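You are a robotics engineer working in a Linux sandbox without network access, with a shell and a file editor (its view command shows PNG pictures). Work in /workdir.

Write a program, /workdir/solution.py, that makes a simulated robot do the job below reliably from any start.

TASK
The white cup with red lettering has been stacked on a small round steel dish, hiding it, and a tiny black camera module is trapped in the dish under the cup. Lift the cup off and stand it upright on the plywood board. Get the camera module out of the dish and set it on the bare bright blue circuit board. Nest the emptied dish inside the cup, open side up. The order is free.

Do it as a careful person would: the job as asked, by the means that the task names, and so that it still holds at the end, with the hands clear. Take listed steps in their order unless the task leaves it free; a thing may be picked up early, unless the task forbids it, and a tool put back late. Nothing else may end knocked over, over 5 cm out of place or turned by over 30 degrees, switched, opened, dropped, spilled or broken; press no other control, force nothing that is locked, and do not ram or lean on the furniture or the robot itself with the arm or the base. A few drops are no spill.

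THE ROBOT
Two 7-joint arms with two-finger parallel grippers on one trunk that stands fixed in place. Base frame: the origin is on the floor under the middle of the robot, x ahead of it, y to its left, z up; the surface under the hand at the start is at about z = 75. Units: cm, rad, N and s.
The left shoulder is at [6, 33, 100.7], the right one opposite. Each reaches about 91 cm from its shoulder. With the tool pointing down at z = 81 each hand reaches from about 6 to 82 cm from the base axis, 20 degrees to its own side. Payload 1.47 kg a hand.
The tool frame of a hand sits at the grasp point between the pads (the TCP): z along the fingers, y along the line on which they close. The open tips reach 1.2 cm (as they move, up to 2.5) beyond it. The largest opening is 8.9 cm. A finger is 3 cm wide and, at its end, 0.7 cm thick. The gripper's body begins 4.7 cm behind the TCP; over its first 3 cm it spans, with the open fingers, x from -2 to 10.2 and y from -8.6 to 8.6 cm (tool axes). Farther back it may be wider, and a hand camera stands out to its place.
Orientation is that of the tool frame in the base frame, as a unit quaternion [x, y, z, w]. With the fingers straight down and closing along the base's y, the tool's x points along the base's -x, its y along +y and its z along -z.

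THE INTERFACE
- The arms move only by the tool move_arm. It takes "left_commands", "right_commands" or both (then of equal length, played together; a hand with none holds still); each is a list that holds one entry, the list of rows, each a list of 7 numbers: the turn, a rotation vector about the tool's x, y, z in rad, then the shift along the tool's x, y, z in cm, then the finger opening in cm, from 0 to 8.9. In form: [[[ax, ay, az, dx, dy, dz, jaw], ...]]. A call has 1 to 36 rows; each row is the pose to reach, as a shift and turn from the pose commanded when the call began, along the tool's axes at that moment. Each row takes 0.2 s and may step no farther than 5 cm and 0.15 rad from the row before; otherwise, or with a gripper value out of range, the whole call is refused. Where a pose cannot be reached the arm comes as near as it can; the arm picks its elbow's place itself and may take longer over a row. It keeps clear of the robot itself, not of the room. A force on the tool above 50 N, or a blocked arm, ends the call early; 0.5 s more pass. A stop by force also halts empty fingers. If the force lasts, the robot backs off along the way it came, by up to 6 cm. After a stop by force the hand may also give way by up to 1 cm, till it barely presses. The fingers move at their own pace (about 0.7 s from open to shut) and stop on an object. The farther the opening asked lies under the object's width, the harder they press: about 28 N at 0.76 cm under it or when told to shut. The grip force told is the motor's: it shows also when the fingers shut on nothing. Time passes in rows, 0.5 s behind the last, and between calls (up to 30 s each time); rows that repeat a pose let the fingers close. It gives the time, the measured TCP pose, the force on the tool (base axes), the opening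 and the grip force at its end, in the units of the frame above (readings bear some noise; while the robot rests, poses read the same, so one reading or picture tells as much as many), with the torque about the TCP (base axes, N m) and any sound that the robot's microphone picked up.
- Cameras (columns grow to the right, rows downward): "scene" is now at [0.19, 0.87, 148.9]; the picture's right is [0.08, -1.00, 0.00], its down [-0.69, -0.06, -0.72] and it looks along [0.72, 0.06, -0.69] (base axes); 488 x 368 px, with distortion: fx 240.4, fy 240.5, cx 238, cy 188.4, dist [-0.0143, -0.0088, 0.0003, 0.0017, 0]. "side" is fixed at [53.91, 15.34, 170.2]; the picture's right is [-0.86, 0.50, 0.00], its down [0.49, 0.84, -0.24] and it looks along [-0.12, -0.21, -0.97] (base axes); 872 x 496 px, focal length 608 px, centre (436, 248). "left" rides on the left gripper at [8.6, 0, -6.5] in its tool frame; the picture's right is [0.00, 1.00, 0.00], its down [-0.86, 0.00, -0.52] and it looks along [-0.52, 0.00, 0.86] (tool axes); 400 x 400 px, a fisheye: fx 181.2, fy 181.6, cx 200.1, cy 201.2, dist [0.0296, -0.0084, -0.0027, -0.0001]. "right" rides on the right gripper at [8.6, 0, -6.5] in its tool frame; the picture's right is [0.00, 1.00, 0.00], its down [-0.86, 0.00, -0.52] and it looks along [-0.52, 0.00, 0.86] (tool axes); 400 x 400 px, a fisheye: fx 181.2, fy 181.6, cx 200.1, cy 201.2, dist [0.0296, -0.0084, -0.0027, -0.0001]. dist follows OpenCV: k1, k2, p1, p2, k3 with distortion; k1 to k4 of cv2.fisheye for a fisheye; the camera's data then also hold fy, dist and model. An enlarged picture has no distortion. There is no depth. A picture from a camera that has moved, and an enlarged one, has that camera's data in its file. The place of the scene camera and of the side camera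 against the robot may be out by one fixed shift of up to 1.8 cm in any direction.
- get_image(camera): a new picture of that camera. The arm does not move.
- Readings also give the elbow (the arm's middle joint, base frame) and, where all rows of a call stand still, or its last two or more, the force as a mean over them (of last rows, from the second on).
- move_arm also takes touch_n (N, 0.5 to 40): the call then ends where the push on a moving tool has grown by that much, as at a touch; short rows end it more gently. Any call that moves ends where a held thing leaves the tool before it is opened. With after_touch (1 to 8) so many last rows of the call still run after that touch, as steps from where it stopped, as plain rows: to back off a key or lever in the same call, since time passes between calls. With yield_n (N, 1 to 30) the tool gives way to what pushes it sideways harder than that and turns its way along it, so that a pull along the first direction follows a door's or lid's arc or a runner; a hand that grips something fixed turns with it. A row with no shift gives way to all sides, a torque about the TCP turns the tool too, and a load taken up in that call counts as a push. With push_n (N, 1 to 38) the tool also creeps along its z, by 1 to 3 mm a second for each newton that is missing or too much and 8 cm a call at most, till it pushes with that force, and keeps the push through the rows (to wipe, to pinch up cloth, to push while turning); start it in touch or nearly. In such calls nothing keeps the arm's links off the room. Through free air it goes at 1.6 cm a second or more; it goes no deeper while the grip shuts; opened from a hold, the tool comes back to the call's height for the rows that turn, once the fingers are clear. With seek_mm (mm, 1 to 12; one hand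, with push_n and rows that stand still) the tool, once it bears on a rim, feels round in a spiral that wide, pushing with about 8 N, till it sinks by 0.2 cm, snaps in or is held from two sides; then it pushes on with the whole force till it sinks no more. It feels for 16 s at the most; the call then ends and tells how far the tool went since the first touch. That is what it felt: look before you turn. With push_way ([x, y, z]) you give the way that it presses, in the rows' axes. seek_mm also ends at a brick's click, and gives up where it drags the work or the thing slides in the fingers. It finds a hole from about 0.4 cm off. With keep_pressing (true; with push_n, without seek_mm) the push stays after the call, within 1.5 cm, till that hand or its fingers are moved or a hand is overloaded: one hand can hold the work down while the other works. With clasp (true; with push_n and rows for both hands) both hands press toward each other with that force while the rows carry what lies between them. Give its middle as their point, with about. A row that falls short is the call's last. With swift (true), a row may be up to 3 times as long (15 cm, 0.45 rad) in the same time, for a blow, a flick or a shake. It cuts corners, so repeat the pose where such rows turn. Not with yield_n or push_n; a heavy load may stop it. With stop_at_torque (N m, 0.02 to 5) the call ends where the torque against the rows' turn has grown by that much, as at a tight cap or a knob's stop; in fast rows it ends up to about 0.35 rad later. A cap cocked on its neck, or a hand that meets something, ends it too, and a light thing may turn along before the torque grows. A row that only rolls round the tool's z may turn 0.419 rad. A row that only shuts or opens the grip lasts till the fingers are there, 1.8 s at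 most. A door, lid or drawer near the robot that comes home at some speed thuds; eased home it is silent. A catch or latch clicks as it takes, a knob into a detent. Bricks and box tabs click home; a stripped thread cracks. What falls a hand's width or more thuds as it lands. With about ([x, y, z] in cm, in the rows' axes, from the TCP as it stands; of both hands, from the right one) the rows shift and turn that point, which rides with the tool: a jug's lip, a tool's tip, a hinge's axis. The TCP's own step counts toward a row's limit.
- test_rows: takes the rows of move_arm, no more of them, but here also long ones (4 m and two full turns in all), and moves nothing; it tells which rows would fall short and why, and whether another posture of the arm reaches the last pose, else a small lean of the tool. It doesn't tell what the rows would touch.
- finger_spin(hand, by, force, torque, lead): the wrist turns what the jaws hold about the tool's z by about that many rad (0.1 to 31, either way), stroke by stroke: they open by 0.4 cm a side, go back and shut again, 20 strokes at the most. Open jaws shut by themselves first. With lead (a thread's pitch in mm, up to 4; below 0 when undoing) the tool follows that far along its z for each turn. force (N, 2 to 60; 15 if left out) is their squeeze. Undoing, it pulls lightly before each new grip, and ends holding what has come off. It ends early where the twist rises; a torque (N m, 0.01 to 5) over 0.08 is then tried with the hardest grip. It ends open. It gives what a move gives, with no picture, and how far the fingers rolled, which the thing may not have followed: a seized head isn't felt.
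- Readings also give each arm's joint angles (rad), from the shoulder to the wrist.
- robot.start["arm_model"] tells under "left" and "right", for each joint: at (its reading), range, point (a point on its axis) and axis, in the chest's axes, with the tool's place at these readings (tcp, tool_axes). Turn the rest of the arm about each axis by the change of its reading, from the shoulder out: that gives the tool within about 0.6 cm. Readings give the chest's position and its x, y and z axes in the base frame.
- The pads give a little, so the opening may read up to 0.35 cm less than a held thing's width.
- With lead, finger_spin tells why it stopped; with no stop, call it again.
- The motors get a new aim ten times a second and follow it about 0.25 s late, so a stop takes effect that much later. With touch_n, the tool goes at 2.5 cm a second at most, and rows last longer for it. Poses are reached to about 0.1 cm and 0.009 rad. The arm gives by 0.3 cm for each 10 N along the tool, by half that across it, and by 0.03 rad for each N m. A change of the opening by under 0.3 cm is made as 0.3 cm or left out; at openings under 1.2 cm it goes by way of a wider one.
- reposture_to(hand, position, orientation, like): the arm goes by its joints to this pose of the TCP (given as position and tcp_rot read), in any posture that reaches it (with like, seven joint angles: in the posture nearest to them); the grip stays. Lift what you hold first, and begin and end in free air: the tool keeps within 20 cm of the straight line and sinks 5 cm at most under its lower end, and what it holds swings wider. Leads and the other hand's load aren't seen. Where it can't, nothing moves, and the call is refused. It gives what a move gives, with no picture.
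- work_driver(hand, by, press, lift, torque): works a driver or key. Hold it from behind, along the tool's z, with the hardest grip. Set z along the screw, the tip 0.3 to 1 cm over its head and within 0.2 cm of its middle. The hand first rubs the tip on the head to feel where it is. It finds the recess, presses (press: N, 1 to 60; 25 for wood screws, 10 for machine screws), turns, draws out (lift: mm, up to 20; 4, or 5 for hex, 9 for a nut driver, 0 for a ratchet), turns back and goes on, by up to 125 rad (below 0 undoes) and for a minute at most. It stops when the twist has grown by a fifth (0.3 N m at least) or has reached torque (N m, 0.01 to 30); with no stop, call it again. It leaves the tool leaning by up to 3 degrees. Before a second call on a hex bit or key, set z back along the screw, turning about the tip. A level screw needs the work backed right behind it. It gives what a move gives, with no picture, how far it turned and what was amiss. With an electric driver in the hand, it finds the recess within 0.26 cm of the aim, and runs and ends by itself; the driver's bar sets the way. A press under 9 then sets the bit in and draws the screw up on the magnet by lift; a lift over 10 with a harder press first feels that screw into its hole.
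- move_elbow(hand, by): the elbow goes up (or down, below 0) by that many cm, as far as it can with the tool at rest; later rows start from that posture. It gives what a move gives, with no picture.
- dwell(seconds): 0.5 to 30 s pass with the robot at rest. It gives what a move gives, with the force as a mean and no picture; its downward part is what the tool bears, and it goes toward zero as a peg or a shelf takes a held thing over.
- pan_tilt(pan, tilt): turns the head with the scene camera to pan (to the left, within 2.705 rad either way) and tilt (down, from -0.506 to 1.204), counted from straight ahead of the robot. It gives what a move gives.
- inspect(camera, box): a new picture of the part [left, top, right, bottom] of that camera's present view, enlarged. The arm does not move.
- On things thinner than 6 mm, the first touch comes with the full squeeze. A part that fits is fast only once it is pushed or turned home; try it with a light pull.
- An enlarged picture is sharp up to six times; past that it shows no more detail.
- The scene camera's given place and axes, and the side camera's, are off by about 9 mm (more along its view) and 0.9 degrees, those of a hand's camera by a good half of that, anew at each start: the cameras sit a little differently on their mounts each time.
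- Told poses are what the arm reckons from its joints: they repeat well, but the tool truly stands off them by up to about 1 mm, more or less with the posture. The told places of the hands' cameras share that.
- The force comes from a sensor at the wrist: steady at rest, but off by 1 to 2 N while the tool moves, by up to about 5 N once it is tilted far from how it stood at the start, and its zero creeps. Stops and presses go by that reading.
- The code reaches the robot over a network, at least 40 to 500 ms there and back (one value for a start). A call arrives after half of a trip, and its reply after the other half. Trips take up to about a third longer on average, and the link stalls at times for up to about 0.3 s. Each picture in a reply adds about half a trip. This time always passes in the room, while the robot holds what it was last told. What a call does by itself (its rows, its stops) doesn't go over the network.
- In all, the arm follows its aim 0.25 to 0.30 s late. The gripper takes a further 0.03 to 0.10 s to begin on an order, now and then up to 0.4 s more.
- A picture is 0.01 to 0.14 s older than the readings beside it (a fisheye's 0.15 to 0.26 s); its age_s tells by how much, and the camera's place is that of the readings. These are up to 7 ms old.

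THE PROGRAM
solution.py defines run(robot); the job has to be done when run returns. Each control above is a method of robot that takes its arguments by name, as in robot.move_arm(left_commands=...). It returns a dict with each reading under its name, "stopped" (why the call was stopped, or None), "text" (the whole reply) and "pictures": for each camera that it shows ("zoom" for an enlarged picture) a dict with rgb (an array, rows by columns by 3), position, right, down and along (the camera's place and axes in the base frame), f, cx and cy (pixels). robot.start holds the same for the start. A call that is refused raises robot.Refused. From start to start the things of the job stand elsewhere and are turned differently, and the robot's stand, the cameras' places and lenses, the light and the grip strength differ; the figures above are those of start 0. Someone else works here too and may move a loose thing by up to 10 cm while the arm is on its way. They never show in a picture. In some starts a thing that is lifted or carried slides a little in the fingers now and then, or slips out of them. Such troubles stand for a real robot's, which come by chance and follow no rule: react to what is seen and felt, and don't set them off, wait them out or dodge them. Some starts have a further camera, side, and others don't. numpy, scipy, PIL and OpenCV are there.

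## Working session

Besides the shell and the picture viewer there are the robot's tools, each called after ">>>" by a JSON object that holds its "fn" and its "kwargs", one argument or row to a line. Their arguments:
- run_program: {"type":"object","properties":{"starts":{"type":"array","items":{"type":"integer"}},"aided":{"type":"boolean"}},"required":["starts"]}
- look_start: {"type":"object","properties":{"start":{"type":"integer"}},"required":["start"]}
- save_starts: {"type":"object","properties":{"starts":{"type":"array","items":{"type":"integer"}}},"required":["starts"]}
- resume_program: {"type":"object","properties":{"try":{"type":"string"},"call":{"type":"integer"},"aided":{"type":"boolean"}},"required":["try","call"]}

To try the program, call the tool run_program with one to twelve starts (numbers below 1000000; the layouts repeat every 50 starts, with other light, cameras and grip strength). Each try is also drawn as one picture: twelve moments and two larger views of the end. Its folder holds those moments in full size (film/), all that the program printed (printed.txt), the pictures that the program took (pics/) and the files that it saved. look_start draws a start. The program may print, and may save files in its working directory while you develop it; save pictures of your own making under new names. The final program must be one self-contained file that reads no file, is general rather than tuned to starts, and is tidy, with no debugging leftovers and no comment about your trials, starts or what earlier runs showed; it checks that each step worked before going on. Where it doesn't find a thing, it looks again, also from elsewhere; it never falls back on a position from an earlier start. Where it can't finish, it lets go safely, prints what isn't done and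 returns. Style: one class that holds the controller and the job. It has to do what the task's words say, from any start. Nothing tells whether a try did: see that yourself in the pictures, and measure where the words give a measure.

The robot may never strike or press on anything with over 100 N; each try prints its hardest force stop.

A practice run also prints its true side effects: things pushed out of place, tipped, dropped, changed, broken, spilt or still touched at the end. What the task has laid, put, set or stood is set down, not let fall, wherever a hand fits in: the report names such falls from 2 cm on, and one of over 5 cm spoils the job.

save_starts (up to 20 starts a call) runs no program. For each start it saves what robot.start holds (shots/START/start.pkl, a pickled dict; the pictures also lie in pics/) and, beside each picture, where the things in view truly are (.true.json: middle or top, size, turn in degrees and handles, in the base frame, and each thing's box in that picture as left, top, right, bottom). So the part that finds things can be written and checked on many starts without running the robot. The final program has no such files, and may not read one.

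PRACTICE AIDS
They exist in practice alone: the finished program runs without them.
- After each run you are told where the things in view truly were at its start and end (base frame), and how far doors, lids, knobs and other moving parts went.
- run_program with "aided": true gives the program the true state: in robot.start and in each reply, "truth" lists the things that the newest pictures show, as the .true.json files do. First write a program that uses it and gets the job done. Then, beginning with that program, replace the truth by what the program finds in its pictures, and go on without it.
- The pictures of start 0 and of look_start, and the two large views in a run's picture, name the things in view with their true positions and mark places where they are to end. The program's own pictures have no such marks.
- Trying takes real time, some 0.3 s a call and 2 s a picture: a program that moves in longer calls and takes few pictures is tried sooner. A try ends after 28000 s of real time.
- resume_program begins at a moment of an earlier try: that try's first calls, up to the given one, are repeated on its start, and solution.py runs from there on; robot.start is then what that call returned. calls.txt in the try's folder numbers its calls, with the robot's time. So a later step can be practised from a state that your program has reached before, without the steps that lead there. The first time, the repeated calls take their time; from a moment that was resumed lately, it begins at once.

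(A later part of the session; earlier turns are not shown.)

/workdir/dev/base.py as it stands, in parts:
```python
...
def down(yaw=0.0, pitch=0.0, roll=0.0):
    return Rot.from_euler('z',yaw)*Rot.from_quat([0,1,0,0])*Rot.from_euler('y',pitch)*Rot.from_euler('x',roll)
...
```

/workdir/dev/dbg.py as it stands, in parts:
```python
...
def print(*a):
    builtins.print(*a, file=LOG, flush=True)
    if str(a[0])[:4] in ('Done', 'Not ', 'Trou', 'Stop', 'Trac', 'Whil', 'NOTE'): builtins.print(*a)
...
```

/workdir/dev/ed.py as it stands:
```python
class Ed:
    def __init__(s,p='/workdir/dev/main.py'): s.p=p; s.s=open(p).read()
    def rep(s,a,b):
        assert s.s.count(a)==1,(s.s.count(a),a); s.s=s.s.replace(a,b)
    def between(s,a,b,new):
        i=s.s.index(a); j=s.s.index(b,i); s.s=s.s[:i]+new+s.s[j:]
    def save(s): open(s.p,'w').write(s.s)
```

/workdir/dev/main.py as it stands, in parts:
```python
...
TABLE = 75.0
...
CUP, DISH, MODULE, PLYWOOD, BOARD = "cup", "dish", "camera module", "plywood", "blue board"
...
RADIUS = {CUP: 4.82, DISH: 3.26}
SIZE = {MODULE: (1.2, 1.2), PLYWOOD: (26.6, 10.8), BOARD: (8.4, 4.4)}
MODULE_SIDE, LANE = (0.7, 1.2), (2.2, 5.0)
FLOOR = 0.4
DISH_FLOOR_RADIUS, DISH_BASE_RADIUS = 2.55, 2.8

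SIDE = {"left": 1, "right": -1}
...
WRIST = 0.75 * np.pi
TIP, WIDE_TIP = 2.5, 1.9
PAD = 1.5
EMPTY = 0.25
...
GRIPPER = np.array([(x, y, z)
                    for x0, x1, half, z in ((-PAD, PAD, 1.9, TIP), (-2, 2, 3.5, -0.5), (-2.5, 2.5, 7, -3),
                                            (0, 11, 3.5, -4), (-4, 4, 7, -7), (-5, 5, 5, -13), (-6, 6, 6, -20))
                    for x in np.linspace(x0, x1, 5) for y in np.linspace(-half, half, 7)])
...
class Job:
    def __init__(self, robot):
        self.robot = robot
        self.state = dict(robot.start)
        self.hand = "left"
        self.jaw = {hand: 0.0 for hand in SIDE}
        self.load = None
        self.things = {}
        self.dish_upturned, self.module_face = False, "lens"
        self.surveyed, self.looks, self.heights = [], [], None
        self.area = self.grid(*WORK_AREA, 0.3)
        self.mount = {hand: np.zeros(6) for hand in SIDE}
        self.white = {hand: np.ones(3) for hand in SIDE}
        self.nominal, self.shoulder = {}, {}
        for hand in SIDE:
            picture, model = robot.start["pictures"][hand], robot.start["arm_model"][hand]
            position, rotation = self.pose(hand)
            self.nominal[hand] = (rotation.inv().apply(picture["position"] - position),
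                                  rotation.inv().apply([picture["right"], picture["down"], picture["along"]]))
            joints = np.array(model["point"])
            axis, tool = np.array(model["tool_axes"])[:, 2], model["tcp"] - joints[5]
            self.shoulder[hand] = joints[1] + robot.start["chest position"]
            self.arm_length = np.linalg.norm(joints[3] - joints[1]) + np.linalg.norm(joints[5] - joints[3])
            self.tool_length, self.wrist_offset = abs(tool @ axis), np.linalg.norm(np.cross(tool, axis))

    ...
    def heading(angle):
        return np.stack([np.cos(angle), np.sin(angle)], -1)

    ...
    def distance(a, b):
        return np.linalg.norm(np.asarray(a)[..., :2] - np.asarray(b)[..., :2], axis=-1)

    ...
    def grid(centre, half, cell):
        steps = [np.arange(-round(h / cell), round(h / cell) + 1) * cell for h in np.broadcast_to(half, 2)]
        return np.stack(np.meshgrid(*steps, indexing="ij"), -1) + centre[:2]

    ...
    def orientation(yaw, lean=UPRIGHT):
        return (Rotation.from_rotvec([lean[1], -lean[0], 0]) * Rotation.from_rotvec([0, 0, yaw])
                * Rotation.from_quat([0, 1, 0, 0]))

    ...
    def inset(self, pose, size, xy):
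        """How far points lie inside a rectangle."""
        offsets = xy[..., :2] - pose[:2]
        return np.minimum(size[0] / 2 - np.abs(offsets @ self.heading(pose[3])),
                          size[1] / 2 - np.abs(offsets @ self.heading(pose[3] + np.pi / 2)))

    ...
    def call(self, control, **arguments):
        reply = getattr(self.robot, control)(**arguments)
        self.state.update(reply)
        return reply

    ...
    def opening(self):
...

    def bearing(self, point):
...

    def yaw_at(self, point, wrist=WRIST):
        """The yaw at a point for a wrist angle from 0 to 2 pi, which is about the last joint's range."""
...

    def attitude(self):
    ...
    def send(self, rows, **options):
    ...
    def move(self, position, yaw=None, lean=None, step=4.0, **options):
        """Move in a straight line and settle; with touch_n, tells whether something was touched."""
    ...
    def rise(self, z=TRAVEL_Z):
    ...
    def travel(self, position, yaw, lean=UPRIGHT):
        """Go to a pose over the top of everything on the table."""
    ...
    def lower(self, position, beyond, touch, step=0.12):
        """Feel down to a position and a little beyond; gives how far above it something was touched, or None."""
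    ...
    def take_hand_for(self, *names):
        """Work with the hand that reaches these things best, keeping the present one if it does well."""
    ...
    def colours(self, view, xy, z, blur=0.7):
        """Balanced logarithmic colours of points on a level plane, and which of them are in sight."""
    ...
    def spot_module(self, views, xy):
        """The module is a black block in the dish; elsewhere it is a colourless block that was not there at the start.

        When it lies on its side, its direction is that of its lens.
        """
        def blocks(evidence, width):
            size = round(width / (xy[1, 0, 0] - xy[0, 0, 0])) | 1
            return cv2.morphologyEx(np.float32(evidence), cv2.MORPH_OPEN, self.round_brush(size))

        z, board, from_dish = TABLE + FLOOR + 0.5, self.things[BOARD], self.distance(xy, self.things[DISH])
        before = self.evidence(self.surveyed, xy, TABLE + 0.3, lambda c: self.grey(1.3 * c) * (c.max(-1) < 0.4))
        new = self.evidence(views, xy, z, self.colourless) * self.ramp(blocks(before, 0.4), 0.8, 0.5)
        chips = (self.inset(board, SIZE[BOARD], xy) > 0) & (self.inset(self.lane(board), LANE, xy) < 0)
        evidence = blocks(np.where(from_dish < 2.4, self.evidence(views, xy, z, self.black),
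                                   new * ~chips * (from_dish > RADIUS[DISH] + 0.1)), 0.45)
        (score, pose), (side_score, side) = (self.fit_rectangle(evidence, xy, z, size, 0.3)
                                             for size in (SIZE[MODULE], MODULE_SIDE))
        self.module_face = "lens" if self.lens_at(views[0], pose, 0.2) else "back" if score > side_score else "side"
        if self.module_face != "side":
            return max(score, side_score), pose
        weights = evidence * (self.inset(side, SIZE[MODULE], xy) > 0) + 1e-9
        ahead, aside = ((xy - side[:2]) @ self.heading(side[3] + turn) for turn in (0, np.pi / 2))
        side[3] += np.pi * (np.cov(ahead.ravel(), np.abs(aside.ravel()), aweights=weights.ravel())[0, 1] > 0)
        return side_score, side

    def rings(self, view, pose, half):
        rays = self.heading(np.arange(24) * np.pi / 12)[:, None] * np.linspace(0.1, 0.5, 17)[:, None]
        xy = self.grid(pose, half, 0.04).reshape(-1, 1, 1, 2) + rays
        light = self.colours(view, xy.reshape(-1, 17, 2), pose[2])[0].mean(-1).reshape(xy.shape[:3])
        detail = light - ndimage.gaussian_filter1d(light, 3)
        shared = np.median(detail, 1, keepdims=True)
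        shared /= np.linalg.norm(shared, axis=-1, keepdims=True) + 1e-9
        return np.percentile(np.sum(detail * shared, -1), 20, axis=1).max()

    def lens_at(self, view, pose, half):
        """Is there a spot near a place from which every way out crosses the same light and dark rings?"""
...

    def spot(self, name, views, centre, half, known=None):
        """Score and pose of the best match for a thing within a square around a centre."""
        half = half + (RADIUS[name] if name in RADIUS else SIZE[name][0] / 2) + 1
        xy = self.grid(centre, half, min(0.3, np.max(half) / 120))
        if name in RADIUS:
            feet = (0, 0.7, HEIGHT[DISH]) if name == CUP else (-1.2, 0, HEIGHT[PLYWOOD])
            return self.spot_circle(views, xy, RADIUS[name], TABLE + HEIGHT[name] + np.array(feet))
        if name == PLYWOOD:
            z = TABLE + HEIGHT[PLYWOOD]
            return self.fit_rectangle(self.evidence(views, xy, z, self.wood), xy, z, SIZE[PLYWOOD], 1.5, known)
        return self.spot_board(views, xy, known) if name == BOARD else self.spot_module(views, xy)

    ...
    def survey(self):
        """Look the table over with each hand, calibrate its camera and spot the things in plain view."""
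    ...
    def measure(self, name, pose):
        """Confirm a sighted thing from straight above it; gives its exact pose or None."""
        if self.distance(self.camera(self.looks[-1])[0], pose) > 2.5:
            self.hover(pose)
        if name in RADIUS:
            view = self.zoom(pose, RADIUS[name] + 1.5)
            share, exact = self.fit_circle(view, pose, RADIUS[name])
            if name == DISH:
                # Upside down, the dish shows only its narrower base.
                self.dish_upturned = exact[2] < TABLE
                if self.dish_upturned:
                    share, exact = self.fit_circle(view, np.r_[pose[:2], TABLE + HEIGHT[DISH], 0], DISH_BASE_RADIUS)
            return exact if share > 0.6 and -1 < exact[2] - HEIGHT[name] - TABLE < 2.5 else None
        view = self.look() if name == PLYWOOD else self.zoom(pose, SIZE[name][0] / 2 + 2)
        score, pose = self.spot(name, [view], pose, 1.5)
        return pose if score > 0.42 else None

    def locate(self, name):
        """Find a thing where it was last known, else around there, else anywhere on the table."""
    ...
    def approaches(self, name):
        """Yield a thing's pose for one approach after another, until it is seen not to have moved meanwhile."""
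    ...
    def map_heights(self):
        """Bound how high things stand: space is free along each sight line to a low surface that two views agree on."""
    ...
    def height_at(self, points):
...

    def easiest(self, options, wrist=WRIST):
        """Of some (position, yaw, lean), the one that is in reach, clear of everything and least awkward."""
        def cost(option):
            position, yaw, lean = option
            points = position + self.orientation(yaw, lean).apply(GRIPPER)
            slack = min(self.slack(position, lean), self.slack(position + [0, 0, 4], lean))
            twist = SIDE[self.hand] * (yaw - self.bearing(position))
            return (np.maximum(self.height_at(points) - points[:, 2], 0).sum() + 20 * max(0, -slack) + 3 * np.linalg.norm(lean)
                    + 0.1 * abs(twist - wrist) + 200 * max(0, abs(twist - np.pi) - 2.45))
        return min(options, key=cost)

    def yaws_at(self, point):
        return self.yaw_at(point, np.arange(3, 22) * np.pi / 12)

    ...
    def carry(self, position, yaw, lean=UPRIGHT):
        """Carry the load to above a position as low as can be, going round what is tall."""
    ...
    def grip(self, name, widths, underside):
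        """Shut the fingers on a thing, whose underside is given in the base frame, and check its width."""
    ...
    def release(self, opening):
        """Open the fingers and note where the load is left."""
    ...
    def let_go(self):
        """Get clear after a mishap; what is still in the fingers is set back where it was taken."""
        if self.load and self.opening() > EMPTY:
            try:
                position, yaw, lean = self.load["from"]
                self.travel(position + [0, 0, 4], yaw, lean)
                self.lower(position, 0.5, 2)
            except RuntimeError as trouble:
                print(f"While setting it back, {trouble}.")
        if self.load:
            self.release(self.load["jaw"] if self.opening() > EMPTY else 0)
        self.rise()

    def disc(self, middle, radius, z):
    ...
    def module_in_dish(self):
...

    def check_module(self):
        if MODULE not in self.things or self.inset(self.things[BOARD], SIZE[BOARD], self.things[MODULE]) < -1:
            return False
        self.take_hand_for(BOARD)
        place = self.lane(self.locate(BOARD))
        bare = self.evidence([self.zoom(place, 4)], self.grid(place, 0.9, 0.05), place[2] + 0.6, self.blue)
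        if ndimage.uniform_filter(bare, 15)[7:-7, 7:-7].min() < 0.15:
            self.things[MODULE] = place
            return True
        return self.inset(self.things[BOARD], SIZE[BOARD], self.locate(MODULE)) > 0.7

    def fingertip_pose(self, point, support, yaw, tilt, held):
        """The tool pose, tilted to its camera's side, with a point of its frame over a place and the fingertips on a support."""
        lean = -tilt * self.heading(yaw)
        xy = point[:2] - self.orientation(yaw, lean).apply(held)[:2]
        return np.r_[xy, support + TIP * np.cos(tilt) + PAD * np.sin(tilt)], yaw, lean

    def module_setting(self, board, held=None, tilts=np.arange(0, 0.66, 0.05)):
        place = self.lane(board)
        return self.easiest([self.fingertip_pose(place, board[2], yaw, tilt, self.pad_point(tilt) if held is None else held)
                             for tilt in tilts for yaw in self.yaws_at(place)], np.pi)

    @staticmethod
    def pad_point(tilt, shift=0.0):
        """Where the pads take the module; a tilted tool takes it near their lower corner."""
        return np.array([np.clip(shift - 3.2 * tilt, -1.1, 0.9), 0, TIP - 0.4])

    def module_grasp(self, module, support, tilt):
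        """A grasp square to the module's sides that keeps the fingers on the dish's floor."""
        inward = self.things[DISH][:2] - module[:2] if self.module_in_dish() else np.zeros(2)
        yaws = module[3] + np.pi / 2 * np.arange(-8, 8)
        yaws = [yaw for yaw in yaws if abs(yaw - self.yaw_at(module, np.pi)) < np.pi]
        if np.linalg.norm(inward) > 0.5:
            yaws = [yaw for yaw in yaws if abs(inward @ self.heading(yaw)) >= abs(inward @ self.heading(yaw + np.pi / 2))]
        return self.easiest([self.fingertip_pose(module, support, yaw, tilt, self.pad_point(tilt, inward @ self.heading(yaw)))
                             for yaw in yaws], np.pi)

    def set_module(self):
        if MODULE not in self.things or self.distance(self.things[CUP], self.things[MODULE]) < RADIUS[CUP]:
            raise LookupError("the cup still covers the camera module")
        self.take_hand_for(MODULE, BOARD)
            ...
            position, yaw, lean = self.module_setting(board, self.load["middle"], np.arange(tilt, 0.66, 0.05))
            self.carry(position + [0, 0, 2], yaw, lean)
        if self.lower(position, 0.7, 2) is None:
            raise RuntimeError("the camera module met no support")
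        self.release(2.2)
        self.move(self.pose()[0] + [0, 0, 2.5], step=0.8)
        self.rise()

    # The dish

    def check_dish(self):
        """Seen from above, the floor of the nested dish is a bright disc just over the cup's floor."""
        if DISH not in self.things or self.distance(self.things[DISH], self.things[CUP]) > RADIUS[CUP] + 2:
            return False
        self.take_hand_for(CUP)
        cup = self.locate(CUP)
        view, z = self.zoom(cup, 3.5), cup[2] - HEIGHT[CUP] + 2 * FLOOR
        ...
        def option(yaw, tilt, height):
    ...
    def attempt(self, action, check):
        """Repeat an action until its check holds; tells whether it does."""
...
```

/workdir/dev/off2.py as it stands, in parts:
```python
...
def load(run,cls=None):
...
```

```bash
cd /workdir && cat > e_b.py <<'E'
import sys; sys.path.insert(0,'dev')
from ed import Ed
e=Ed()
e.between('''        self.module_face = "lens" if self.lens_at''','''        weights = evidence''',
'''        self.module_face = "lens" if self.lens_at(views[0], pose) else "back" if score > side_score else "side"
        if self.module_face != "side":
            return max(score, side_score) + 0.2 * (self.module_face == "lens"), pose
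''')
e.between('    def rings(self, view, pose, half):','    def spot(self, name',
'''    def lens_at(self, view, pose):
        """Is there a spot at a place from which every way out crosses the same light and dark rings?"""
        rays = self.heading(np.arange(24) * np.pi / 12)[:, None] * np.linspace(0.1, 0.5, 17)[:, None]
        xy = self.grid(pose, 0.24, 0.04).reshape(-1, 1, 1, 2) + rays
        light = self.colours(view, xy.reshape(-1, 17, 2), pose[2])[0].mean(-1).reshape(xy.shape[:3])
        detail = light - ndimage.gaussian_filter1d(light, 3)
        shared = np.median(detail, 1, keepdims=True)
        shared /= np.linalg.norm(shared, axis=-1, keepdims=True) + 1e-9
        return np.percentile(np.sum(detail * shared, -1), 20, axis=1).max() > 0.11

''')
e.rep("chips = (self.inset(board, SIZE[BOARD], xy) > 0)","chips = (self.inset(board, SIZE[BOARD], xy) > 0.2)")
e.rep("return pose if score > 0.42 else None","return pose if score > (0.52 if name == MODULE else 0.42) else None")
e.rep("(-5, 5, 5, -13), (-6, 6, 6, -20))","(-5, 5, 5, -13), (-6, 6, 6, -20),\n                                            (-12, 12, 8, -25))")
e.rep('''        self.surveyed, self.looks, self.heights = [], [], None
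''','''        self.surveyed, self.looks, self.heights = [], [], None
        self.mishaps = []
''')
e.between('    def easiest(self, options','    def yaws_at(',
'''    def awkwardness(self, position, yaw, lean, wrist):
        """What speaks against a pose: things in the way, want of reach, leaning, twisting and mishaps there."""
        points = position + self.orientation(yaw, lean).apply(GRIPPER)
        slack = min(self.slack(position, lean), self.slack(position + [0, 0, 4], lean))
        twist = SIDE[self.hand] * (yaw - self.bearing(position))
        mishaps = sum(self.distance(position, place) < 2 and abs(yaw - angle) < 0.4 for place, angle in self.mishaps)
        return (np.maximum(self.height_at(points) - points[:, 2], 0).sum() + 20 * max(0, -slack) + 5 * mishaps
                + 3 * np.linalg.norm(lean) + 0.1 * abs(twist - wrist) + 200 * max(0, abs(twist - np.pi) - 2.45))

    def easiest(self, poses, wrist=WRIST):
        return min(poses, key=lambda pose: self.awkwardness(*pose, wrist))

''')
e.rep('''        if self.load and self.opening() > EMPTY:
            try:''','''        self.mishaps.append((self.pose()[0], self.attitude()[0]))
        if self.load and self.opening() > EMPTY:
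            try:''')
e.between('    def check_module(self):','    # The dish',
'''    def check_module(self):
        if MODULE not in self.things or self.inset(self.things[BOARD], SIZE[BOARD], self.things[MODULE]) < -1:
            return False
        self.take_hand_for(BOARD)
        board = self.locate(BOARD)
        module = self.measure(MODULE, self.lane(board))
        self.things[MODULE] = self.locate(MODULE) if module is None else module
        return self.inset(board, SIZE[BOARD], self.things[MODULE]) > 0.7 and self.module_face == "lens"

    def fingertip_pose(self, point, support, yaw, tilt, held):
        """The tool, tilted to its camera's side, with its tips on a support and a held point over a place."""
        lean = -tilt * self.heading(yaw)
        xy = point[:2] - self.orientation(yaw, lean).apply(held)[:2]
        return np.r_[xy, support + TIP * np.cos(tilt) + PAD * abs(np.sin(tilt))], yaw, lean

    @staticmethod
    def pad_point(tilt, shift=0.0):
        """Where the pads take the module; a tilted tool takes it near their lower corner."""
        return np.array([np.clip(shift - 3.2 * tilt, -1.1, 0.9), 0, TIP - 0.4])

    def module_settings(self, board, tilt, held):
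        lane = self.lane(board)
        return [self.fingertip_pose(lane, board[2], yaw, tilt, held) for yaw in self.yaws_at(lane)]

    def module_grasp(self, module):
        """A grasp square to the module's sides: its pose, the point held and the tilt at which to set it down.

        A module that has tumbled is rolled a quarter turn by taking it at one tilt and setting it down at another.
        """
        def setting(tilt):
            poses = self.module_settings(self.things[BOARD], tilt, self.pad_point(tilt))
            return min(self.awkwardness(*pose, np.pi) for pose in poses)

        in_dish = self.module_in_dish()
        inward = in_dish * (self.things[DISH][:2] - module[:2])
        support = TABLE + FLOOR if in_dish else min(self.height_at(module[None])[0], TABLE + 1)
        plain = min(np.arange(0, 0.66, 0.05), key=setting)
        rolls = [] if in_dish else ROLLS[self.module_face]
        options = []
        for quarters, first, last in [(k, plain, plain) for k in range(4)] + rolls:
            middle = self.yaw_at(module, np.pi)
            yaw = middle + (module[3] + quarters * np.pi / 2 - middle + np.pi) % (2 * np.pi) - np.pi
            along, across = inward @ self.heading(yaw), inward @ self.heading(yaw + np.pi / 2)
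            held = self.pad_point(max(first, last), along)
            pose = self.fingertip_pose(module, support, yaw, first, held)
            cost = self.awkwardness(*pose, np.pi) + (setting(last) - 20 if last != first else 0)
            # In the dish the fingers have most room when they close along the nearest stretch of its wall.
            options.append((cost + 4 * abs(across) * (np.hypot(along, across) > 0.5), pose, held, last))
        return min(options, key=lambda option: option[0])[1:]

    def set_module(self):
        if MODULE not in self.things or self.distance(self.things[CUP], self.things[MODULE]) < RADIUS[CUP]:
            raise LookupError("the cup still covers the camera module")
        self.take_hand_for(MODULE, BOARD)
        self.jaw[self.hand] = 2.2
        self.locate(BOARD)
        self.locate(MODULE)
        self.map_heights()
        for module in self.approaches(MODULE):
            (grasp, yaw, lean), held, tilt = self.module_grasp(module)
            self.travel(grasp + [0, 0, 2.2], yaw, lean)
        if (self.lower(grasp, 0.6, 2) or 0) > 0.55 and self.module_in_dish():
            raise RuntimeError("the fingers did not get down beside the camera module")
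        self.move(self.pose()[0] + [0, 0, 0.1])
        self.grip(MODULE, (0.55, 1.8), self.disc(module, 0.9, module[2] - 0.9))
        self.rise(self.pose()[0][2] + 1.8)
        for board in self.approaches(BOARD):
            position, yaw, lean = self.easiest(self.module_settings(board, tilt, held), np.pi)
            self.carry(position + [0, 0, 2], yaw, lean)
        if self.lower(position, 0.7, 2) is None:
            raise RuntimeError("the camera module met no support")
        self.release(2.2)
        self.move(self.pose()[0] + [0, 0, 2.5], step=0.8)
        self.rise()

''')
e.rep('''FLOOR = 0.4
''','''# Ways to roll the module by the face it shows: quarter turns from its direction, tilt to take it, tilt to set it down.
ROLLS = {"lens": [], "side": [(0, 0.95, 0.0), (2, 0.0, 0.95)], "back": [(k, 1.05, -0.45) for k in range(4)]}
FLOOR = 0.4
''')
e.save()
E
python e_b.py; python -c "import sys; sys.path.insert(0,'dev'); import main"; grep -n "module_setting\|module_grasp" dev/*.py | grep -v main_v1; sed -n 1,5p runs/019_start826/calls.txt; grep -n "NOTE\|Trouble" runs/019_start826/log.txt runs/019_start837/log.txt runs/019_start809/log.txt | head -60
```

```text
dev/main.py:834:    def module_settings(self, board, tilt, held):
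dev/main.py:838:    def module_grasp(self, module):
dev/main.py:844:            poses = self.module_settings(self.things[BOARD], tilt, self.pad_point(tilt))
dev/main.py:873:            (grasp, yaw, lean), held, tilt = self.module_grasp(module)
dev/main.py:881:            position, yaw, lean = self.easiest(self.module_settings(board, tilt, held), np.pi)
dev/x2.py:16:            grasp, yaw, lean = s.module_grasp(m, t['foot_top_z'][0], 0)
1 5.7 s move_arm
2 8.2 s move_arm
3 8.5 s get_image
4 11.5 s move_arm
5 11.8 s get_image
runs/019_start826/log.txt:78:NOTE [48.8, -15.4, 75.6] 90
runs/019_start826/log.txt:86:Trouble the fingers missed the camera module
runs/019_start826/log.txt:91:NOTE [48.8, -15.4, 75.6] 90
runs/019_start826/log.txt:99:Trouble the fingers missed the camera module
runs/019_start826/log.txt:104:NOTE [48.8, -15.4, 75.6] 90
runs/019_start826/log.txt:112:Trouble the fingers missed the camera module
runs/019_start826/log.txt:118:NOTE [48.8, -15.4, 75.6] 90
runs/019_start826/log.txt:126:Trouble the fingers missed the camera module
runs/019_start826/log.txt:131:NOTE [48.8, -15.4, 75.6] 90
runs/019_start826/log.txt:139:Trouble the fingers missed the camera module
runs/019_start826/log.txt:144:NOTE [48.8, -15.4, 75.6] 90
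runs/019_start826/log.txt:152:Trouble the fingers missed the camera module
runs/019_start826/log.txt:157:NOTE [48.8, -15.4, 75.6] 90
runs/019_start826/log.txt:165:Trouble the fingers missed the camera module
runs/019_start826/log.txt:170:NOTE [48.8, -15.4, 75.6] 90
runs/019_start826/log.txt:178:Trouble the fingers missed the camera module
runs/019_start837/log.txt:95:NOTE [53.8, -5.3, 75.4] 180
runs/019_start837/log.txt:114:NOTE [55.6, -30.4, 75.6] 90
runs/019_start837/log.txt:134:NOTE [33.6, -7.2, 75.4] 180
runs/019_start837/log.txt:152:NOTE [58.2, -7.1, 75.4] 180
runs/019_start837/log.txt:163:Trouble the camera module is not in the fingers
runs/019_start837/log.txt:168:NOTE [53.0, -14.8, 75.4] 180
runs/019_start837/log.txt:176:Trouble the fingers missed the camera module
runs/019_start837/log.txt:181:NOTE [53.0, -14.8, 75.4] 180
runs/019_start837/log.txt:189:Trouble the fingers missed the camera module
runs/019_start837/log.txt:193:NOTE [53.0, -14.8, 75.4] 180
runs/019_start837/log.txt:201:Trouble the fingers missed the camera module
runs/019_start809/log.txt:76:NOTE [41.2, -7.1, 75.4] 180
runs/019_start809/log.txt:96:NOTE [64.5, -26.2, 75.8] 38
runs/019_start809/log.txt:106:Trouble the fingers missed the camera module
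runs/019_start809/log.txt:111:NOTE [63.4, -28.2, 75.4] 180
runs/019_start809/log.txt:119:Trouble the fingers missed the camera module
runs/019_start809/log.txt:124:NOTE [63.4, -28.2, 75.4] 180
runs/019_start809/log.txt:132:Trouble the fingers missed the camera module
runs/019_start809/log.txt:139:NOTE [63.4, -28.2, 75.4] 180
runs/019_start809/log.txt:147:Trouble the fingers missed the camera module
runs/019_start809/log.txt:152:NOTE [63.4, -28.2, 75.4] 180
runs/019_start809/log.txt:160:Trouble the fingers missed the camera module
runs/019_start809/log.txt:165:NOTE [63.4, -28.2, 75.4] 180
runs/019_start809/log.txt:173:Trouble the fingers missed the camera module
runs/019_start809/log.txt:178:NOTE [63.4, -28.2, 75.4] 180
runs/019_start809/log.txt:186:Trouble the fingers missed the camera module
```

```bash
cd /workdir && sed -i 's/(setting(last) - 20 if last != first else 0)/(setting(last) - 8 if last != first else 0)/' dev/main.py && cat > dev/x3.py <<'E'
class Thrower(Dev):
    throw = False
    def carry(s, *a):
        if s.throw and s.load['name'] == MODULE:
            s.throw = False; rng = s.rng; D = s.things[DISH]
            while True:
                p = (D[:2] + s.things[BOARD][:2]) / 2 + rng.uniform(-12, 12, 2)
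                if s.distance(p, D) > 6 and p[0] > 34 and s.slack(np.r_[p, 90]) > 6 and s.distance(p, s.things[CUP]) > 14 and s.height_at(s.grid(p, 8, 1).reshape(-1, 2)).max() < 80: break
            yaw = s.yaw_at(p, rng.uniform(2, 4))
            s.travel(np.r_[p, 77.5 + rng.choice([2, 3, 4])], yaw, 0.8 * s.heading(s.bearing(p) + rng.uniform(-1, 1)))
            s.call('move_arm', **{s.hand + '_commands': [[[0, 0, 0, 0, 0, 0, 2.5]] * 3]})
            s.send([np.zeros(6)] * 2)
        return super().carry(*a)
    def module_grasp(s, m):
        r = super().module_grasp(m); t = s.truth['camera module']
        print('NOTE grasp', s.module_face, 'true', t['tilt'], t['centre'], 'd=%.2f' % s.distance(m, t['centre']), 'tilts %.2f %.2f' % (np.linalg.norm(r[0][2]), r[2])); return r
def make(robot): return Thrower(robot)
def job(s):
    s.rng = np.random.default_rng(int(abs(s.state['right_position'][0]) * 1000))
    s.survey(); s.attempt(s.stand_cup, s.check_cup)
    for k in range(3):
        s.throw = True
        try: s.set_module()
        except (RuntimeError, LookupError) as e: print('Trouble', e); s.let_go()
        ok = s.attempt(s.set_module, s.check_module); t = s.truth['camera module']
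        print('NOTE result', ok, t['tilt'], t['centre'], s.state['time_s'])
        if not ok: break
E
cat dev/main.py dev/dbg.py dev/x3.py > solution.py
```

```text
(no output)
```

>>> {"fn": "run_program", "kwargs": {
  "starts": [809,813,826,708],
  "aided": true
}}

```text
start 809: the program ran to its end; ended at 390 s after 235 calls; force stops 1, the hardest at 55 N; side effects: camera module tipped; picture: runs/020_start809/film.png
truly, at the start (base frame, cm): white tool cup middle [46.8, -12.0, 81.7], turned 90.0 degrees; plywood work board middle [37.2, 20.7, 75.4], turned -99.0 degrees; blue main board middle [49.8, 3.7, 75.1], turned -5.0 degrees; black board brush middle [55.5, 11.5, 75.8], turned 87.0 degrees
truly, at the end (base frame, cm): white tool cup middle [37.5, 20.8, 81.2], turned 122.0 degrees; plywood work board middle [37.2, 20.7, 75.4], turned -99.0 degrees; blue main board middle [49.9, 3.7, 75.1], turned -5.0 degrees; black board brush middle [55.5, 11.5, 75.8], turned 87.0 degrees; red screwdriver middle [57.5, 27.5, 75.6], turned 160.0 degrees; solder reel middle [64.0, 7.5, 76.3], turned 90.0 degrees; dark phone mid-frame middle [69.0, 24.5, 75.3], turned 82.0 degrees; red glue box middle [67.5, 46.0, 81.0], turned 95.0 degrees
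truly, parts that move: tweezers leg turns from 0 (shut) to 5 (open) degrees: -0 at the start, -0 to -0 on the way, -0 at the end; red main switch turns from -12 (shut) to 12 (open) degrees: 12 at the start, 12 to 12 on the way, 12 at the end
NOTE grasp lens true 0 [46.8, -12.0, 75.8] d=0.22 tilts 0.00 0.00
Trouble the camera module is not in the fingers
NOTE grasp back true 180 [63.0, -13.7, 75.4] d=0.16 tilts 1.05 -0.45
NOTE result True 0 [50.5, 5.0, 75.7] 166.7
NOTE grasp lens true 0 [50.5, 5.0, 75.7] d=0.25 tilts 0.00 0.00
Trouble the camera module is not in the fingers
NOTE grasp lens true 0 [61.0, -9.8, 75.4] d=0.17 tilts 0.00 0.00
Trouble: the fingers missed the camera module.
NOTE grasp lens true 0 [56.3, -14.3, 75.4] d=0.12 tilts 0.00 0.00
NOTE result True 6 [50.1, 4.0, 75.6] 258.6
NOTE grasp lens true 6 [50.1, 4.0, 75.6] d=0.08 tilts 0.00 0.00
Trouble the camera module is not in the fingers
NOTE grasp back true 180 [41.7, -14.6, 75.4] d=0.17 tilts 1.05 -0.45
NOTE grasp side true 90 [50.0, 3.9, 75.7] d=21.11 tilts 0.95 0.00
Trouble: stopped in row 5 (right hand): the force on the tool passed its limit at 55 N (the readings are from after the stop); the commanded pose is now the measured one.
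Trouble: the cup still covers the camera module.
NOTE result False 90 [50.0, 3.9, 75.7] 389.8

start 813: the program ran to its end; ended at 456 s after 284 calls; force stops 0; side effects: camera module tipped; picture: runs/020_start813/film.png
truly, at the start (base frame, cm): white tool cup middle [46.8, -12.0, 81.7], turned 90.0 degrees; plywood work board middle [36.1, 13.9, 75.4], turned 75.0 degrees; blue main board middle [56.2, -2.3, 75.1], turned -175.0 degrees; black board brush middle [55.5, 11.5, 75.8], turned 87.0 degrees; tweezers leg middle [35.3, -40.0, 75.4], turned to -0.0 degrees (shut 0.0, open 5.0); steel tweezers middle [34.7, -39.0, 75.4], turned 90.0 degrees; pale phone mid-frame middle [59.0, -28.0, 75.3], turned 95.0 degrees
truly, at the end (base frame, cm): white tool cup middle [36.3, 13.7, 81.2], turned 120.0 degrees; plywood work board middle [36.1, 13.9, 75.4], turned 75.0 degrees; camera module middle [48.9, -7.8, 75.4], turned -79.0 degrees; blue main board middle [56.2, -2.3, 75.1], turned -175.0 degrees; steel parts dish middle [46.6, -12.2, 75.7], turned 90.0 degrees; solder reel middle [64.0, 7.5, 76.3], turned 90.0 degrees; black board brush middle [55.5, 11.5, 75.8], turned 87.0 degrees; pale phone mid-frame middle [59.0, -28.0, 75.3], turned 95.0 degrees; iron stand middle [78.3, -10.3, 79.2], turned 90.0 degrees; brass wool middle [78.9, -10.3, 76.4], turned 90.0 degrees; phone battery middle [77.6, 10.6, 75.4], turned 88.0 degrees; tip sponge middle [83.9, -10.3, 76.0]; tweezers leg middle [35.3, -40.0, 75.4], turned to -0.0 degrees (shut 0.0, open 5.0); steel tweezers middle [34.7, -39.0, 75.4], turned 90.0 degrees; red screwdriver middle [57.5, 27.5, 75.6], turned 160.0 degrees; opened white phone middle [77.8, 13.4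, 75.3], turned 86.0 degrees
truly, parts that move: tweezers leg turns from 0 (shut) to 5 (open) degrees: -0 at the start, -0 to -0 on the way, -0 at the end; far board screw turns from 0 (shut) to 360 (open) degrees: 0 at the start, 0 to 0 on the way, 0 at the end; near board screw turns from 0 (shut) to 360 (open) degrees: 0 at the start, 0 to 0 on the way, 0 at the end; red main switch turns from -12 (shut) to 12 (open) degrees: 12 at the start, 12 to 12 on the way, 12 at the end
NOTE grasp lens true 0 [46.8, -12.0, 75.8] d=0.18 tilts 0.00 0.00
Trouble the camera module is not in the fingers
NOTE grasp lens true 0 [69.4, 0.2, 75.4] d=0.19 tilts 0.00 0.00
Trouble: the fingers missed the camera module.
NOTE grasp side true 0 [62.0, 3.0, 75.4] d=18.94 tilts 0.95 0.00
Trouble: the arm falls short.
NOTE grasp lens true 0 [62.0, 3.0, 75.4] d=0.06 tilts 0.00 0.00
Trouble: the camera module is not in the fingers.
NOTE grasp side true 90 [56.7, -2.5, 75.7] d=20.66 tilts 0.00 0.00
Trouble: the arm falls short.
NOTE grasp side true 90 [56.7, -2.5, 75.7] d=0.10 tilts 0.00 0.95
Trouble: the camera module is not in the fingers.
NOTE grasp back true 180 [49.4, -7.6, 75.4] d=0.18 tilts 1.05 -0.45
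Trouble: the fingers missed the camera module.
NOTE grasp back true 180 [49.4, -7.6, 75.4] d=0.18 tilts 1.05 -0.45
Trouble: the fingers missed the camera module.
NOTE grasp back true 180 [48.9, -7.8, 75.4] d=0.15 tilts 0.00 0.00
Trouble: the fingers missed the camera module.
NOTE result False 180 [48.9, -7.8, 75.4] 456.3

start 826: the program ran to its end; ended at 413 s after 219 calls; force stops 3, the hardest at 55 N; side effects: camera module tipped; picture: runs/020_start826/film.png
truly, at the start (base frame, cm): white tool cup middle [46.8, -12.0, 81.7], turned 90.0 degrees; plywood work board middle [35.7, 17.5, 75.4], turned -44.0 degrees; blue main board middle [55.6, -4.1, 75.1], turned -85.0 degrees
truly, at the end (base frame, cm): white tool cup middle [35.7, 17.6, 81.2], turned 122.0 degrees; plywood work board middle [35.7, 17.5, 75.4], turned -44.0 degrees; camera module middle [55.9, -4.1, 75.7], turned 180.0 degrees; blue main board middle [55.6, -4.2, 75.1], turned -85.0 degrees; steel parts dish middle [46.8, -12.0, 75.7], turned 90.0 degrees; iron stand middle [79.0, -10.5, 79.2], turned 88.0 degrees; brass wool middle [79.5, -10.5, 76.4], turned 88.0 degrees; tip sponge middle [84.5, -10.9, 76.0]; black antenna board middle [85.9, -1.9, 75.1], turned 93.0 degrees; solder reel middle [64.0, 7.5, 76.3], turned 90.0 degrees; phone louder key middle [92.0, -17.9, 75.4], slid to -0.0 (shut 0.0, open 0.1); phone battery middle [77.6, 10.6, 75.4], turned 88.0 degrees; phone quieter key middle [93.3, -18.0, 75.4], slid to -0.0 (shut 0.0, open 0.1); pale phone mid-frame middle [59.0, -28.0, 75.3], turned 95.0 degrees; green screwdriver middle [92.1, 6.1, 75.6], turned 90.0 degrees; phone power key middle [95.5, -18.3, 75.4], slid to -0.0 (shut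 0.0, open 0.1)
truly, parts that move: tweezers leg turns from 0 (shut) to 5 (open) degrees: -0 at the start, -0 to -0 on the way, -0 at the end; phone louder key slides from 0 (shut) to 1 (open) mm: -0 at the start, -0 to -0 on the way, -0 at the end; red main switch turns from -12 (shut) to 12 (open) degrees: 12 at the start, 12 to 12 on the way, 12 at the end; right socket switch turns from -12 (shut) to 12 (open) degrees: -12 at the start, -12 to -12 on the way, -12 at the end; phone quieter key slides from 0 (shut) to 1 (open) mm: -0 at the start, -0 to -0 on the way, -0 at the end; phone power key slides from 0 (shut) to 1 (open) mm: -0 at the start, -0 to -0 on the way, -0 at the end
NOTE grasp lens true 0 [46.8, -12.0, 75.8] d=0.10 tilts 0.00 0.00
Trouble the camera module is not in the fingers
NOTE grasp back true 169 [51.1, -5.2, 75.4] d=0.08 tilts 1.05 -0.45
NOTE grasp side true 90 [55.9, -4.1, 75.7] d=22.27 tilts 0.95 0.00
Trouble: stopped in row 6 (right hand): the force on the tool passed its limit at 55 N (the readings are from after the stop); the commanded pose is now the measured one.
NOTE grasp side true 90 [55.9, -4.1, 75.7] d=20.75 tilts 0.95 0.00
Trouble: stopped in row 6 (right hand): the force on the tool passed its limit at 50 N (the readings are from after the stop); the commanded pose is now the measured one.
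NOTE grasp side true 90 [55.9, -4.1, 75.7] d=20.76 tilts 0.00 0.95
Trouble: the arm falls short.
NOTE grasp side true 90 [55.9, -4.1, 75.7] d=26.11 tilts 0.95 0.00
Trouble: stopped in row 3 (right hand): the arm was blocked (hand on something outside); the commanded pose is now the measured one.
NOTE grasp side true 90 [55.9, -4.1, 75.7] d=24.71 tilts 0.95 0.00
Trouble: the arm falls short.
NOTE grasp back true 90 [55.9, -4.1, 75.7] d=20.79 tilts 1.05 -0.45
Trouble: stopped in row 5 (right hand): the force on the tool passed its limit at 50 N (the readings are from after the stop); the commanded pose is now the measured one.
NOTE grasp side true 90 [55.9, -4.1, 75.7] d=23.27 tilts 0.00 0.95
Trouble: the arm falls short.
NOTE result False 90 [55.9, -4.1, 75.7] 412.9

start 708: the program ran to its end; ended at 471 s after 255 calls; force stops 0; side effects: none; picture: runs/020_start708/film.png
truly, at the start (base frame, cm): white tool cup middle [41.8, -17.0, 81.7], turned 90.0 degrees; plywood work board middle [36.1, 30.1, 75.4], turned -78.0 degrees; blue main board middle [56.1, -5.5, 75.1], turned -82.0 degrees; black board brush middle [50.5, 6.5, 75.8], turned 87.0 degrees; pale phone mid-frame middle [54.0, -33.0, 75.3], turned 95.0 degrees; solder reel middle [59.0, 2.5, 76.3], turned 90.0 degrees; red screwdriver middle [52.5, 22.5, 75.6], turned 160.0 degrees; tweezers leg middle [30.3, -45.0, 75.4], turned to -0.0 degrees (shut 0.0, open 5.0); steel tweezers middle [29.7, -44.0, 75.4], turned 90.0 degrees; iron stand middle [73.3, -15.3, 79.2], turned 90.0 degrees
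truly, at the end (base frame, cm): white tool cup middle [36.0, 30.1, 81.2], turned 140.0 degrees; plywood work board middle [36.1, 30.1, 75.4], turned -78.0 degrees; camera module middle [56.7, -5.4, 75.6], turned -46.0 degrees; blue main board middle [56.1, -5.5, 75.1], turned -82.0 degrees; steel parts dish middle [41.8, -17.0, 75.7], turned 90.0 degrees; solder reel middle [59.0, 2.5, 76.3], turned 90.0 degrees; iron stand middle [73.3, -15.3, 79.2], turned 90.0 degrees; pale phone mid-frame middle [54.0, -33.0, 75.3], turned 95.0 degrees; black board brush middle [50.5, 6.5, 75.8], turned 87.0 degrees; tip sponge middle [78.9, -15.3, 76.0]; phone battery middle [72.6, 5.6, 75.4], turned 88.0 degrees; black antenna board middle [80.9, -6.9, 75.1], turned 93.0 degrees; opened white phone middle [72.8, 8.4, 75.3], turned 86.0 degrees; small green sensor board middle [72.2, 11.2, 75.7], turned 100.0 degrees; dark phone mid-frame middle [64.0, 19.5, 75.3], turned 82.0 degrees; green screwdriver middle [87.1, 1.1, 75.6], turned 90.0 degrees
truly, parts that move: tweezers leg turns from 0 (shut) to 5 (open) degrees: -0 at the start, -0 to -0 on the way, -0 at the end; phone quieter key slides from 0 (shut) to 1 (open) mm: -0 at the start, -0 to -0 on the way, -0 at the end
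NOTE grasp lens true 0 [41.9, -17.0, 75.8] d=0.24 tilts 0.00 0.00
Trouble the camera module is not in the fingers
NOTE grasp side true 90 [46.4, -9.5, 75.6] d=0.21 tilts 0.95 0.00
Trouble: the camera module is not in the fingers.
NOTE grasp back true 180 [46.8, -8.3, 75.4] d=0.20 tilts 0.00 0.00
Trouble: the camera module is not in the fingers.
NOTE grasp lens true 8 [58.3, -7.8, 75.5] d=0.19 tilts 0.00 0.00
Trouble: the fingers missed the camera module.
NOTE grasp lens true 0 [58.7, -8.9, 75.4] d=0.16 tilts 0.00 0.00
NOTE result True 6 [56.7, -5.4, 75.6] 301.6
NOTE grasp lens true 6 [56.7, -5.4, 75.6] d=0.18 tilts 0.00 0.00
Trouble the camera module is not in the fingers
NOTE grasp lens true 0 [60.5, -11.5, 75.4] d=0.12 tilts 0.00 0.00
NOTE result True 6 [56.7, -5.4, 75.6] 386.5
NOTE grasp lens true 6 [56.7, -5.4, 75.6] d=0.24 tilts 0.00 0.00
Trouble the camera module is not in the fingers
NOTE grasp lens true 0 [42.6, 4.9, 75.4] d=0.19 tilts 0.00 0.00
NOTE result True 6 [56.7, -5.4, 75.6] 468.8
```

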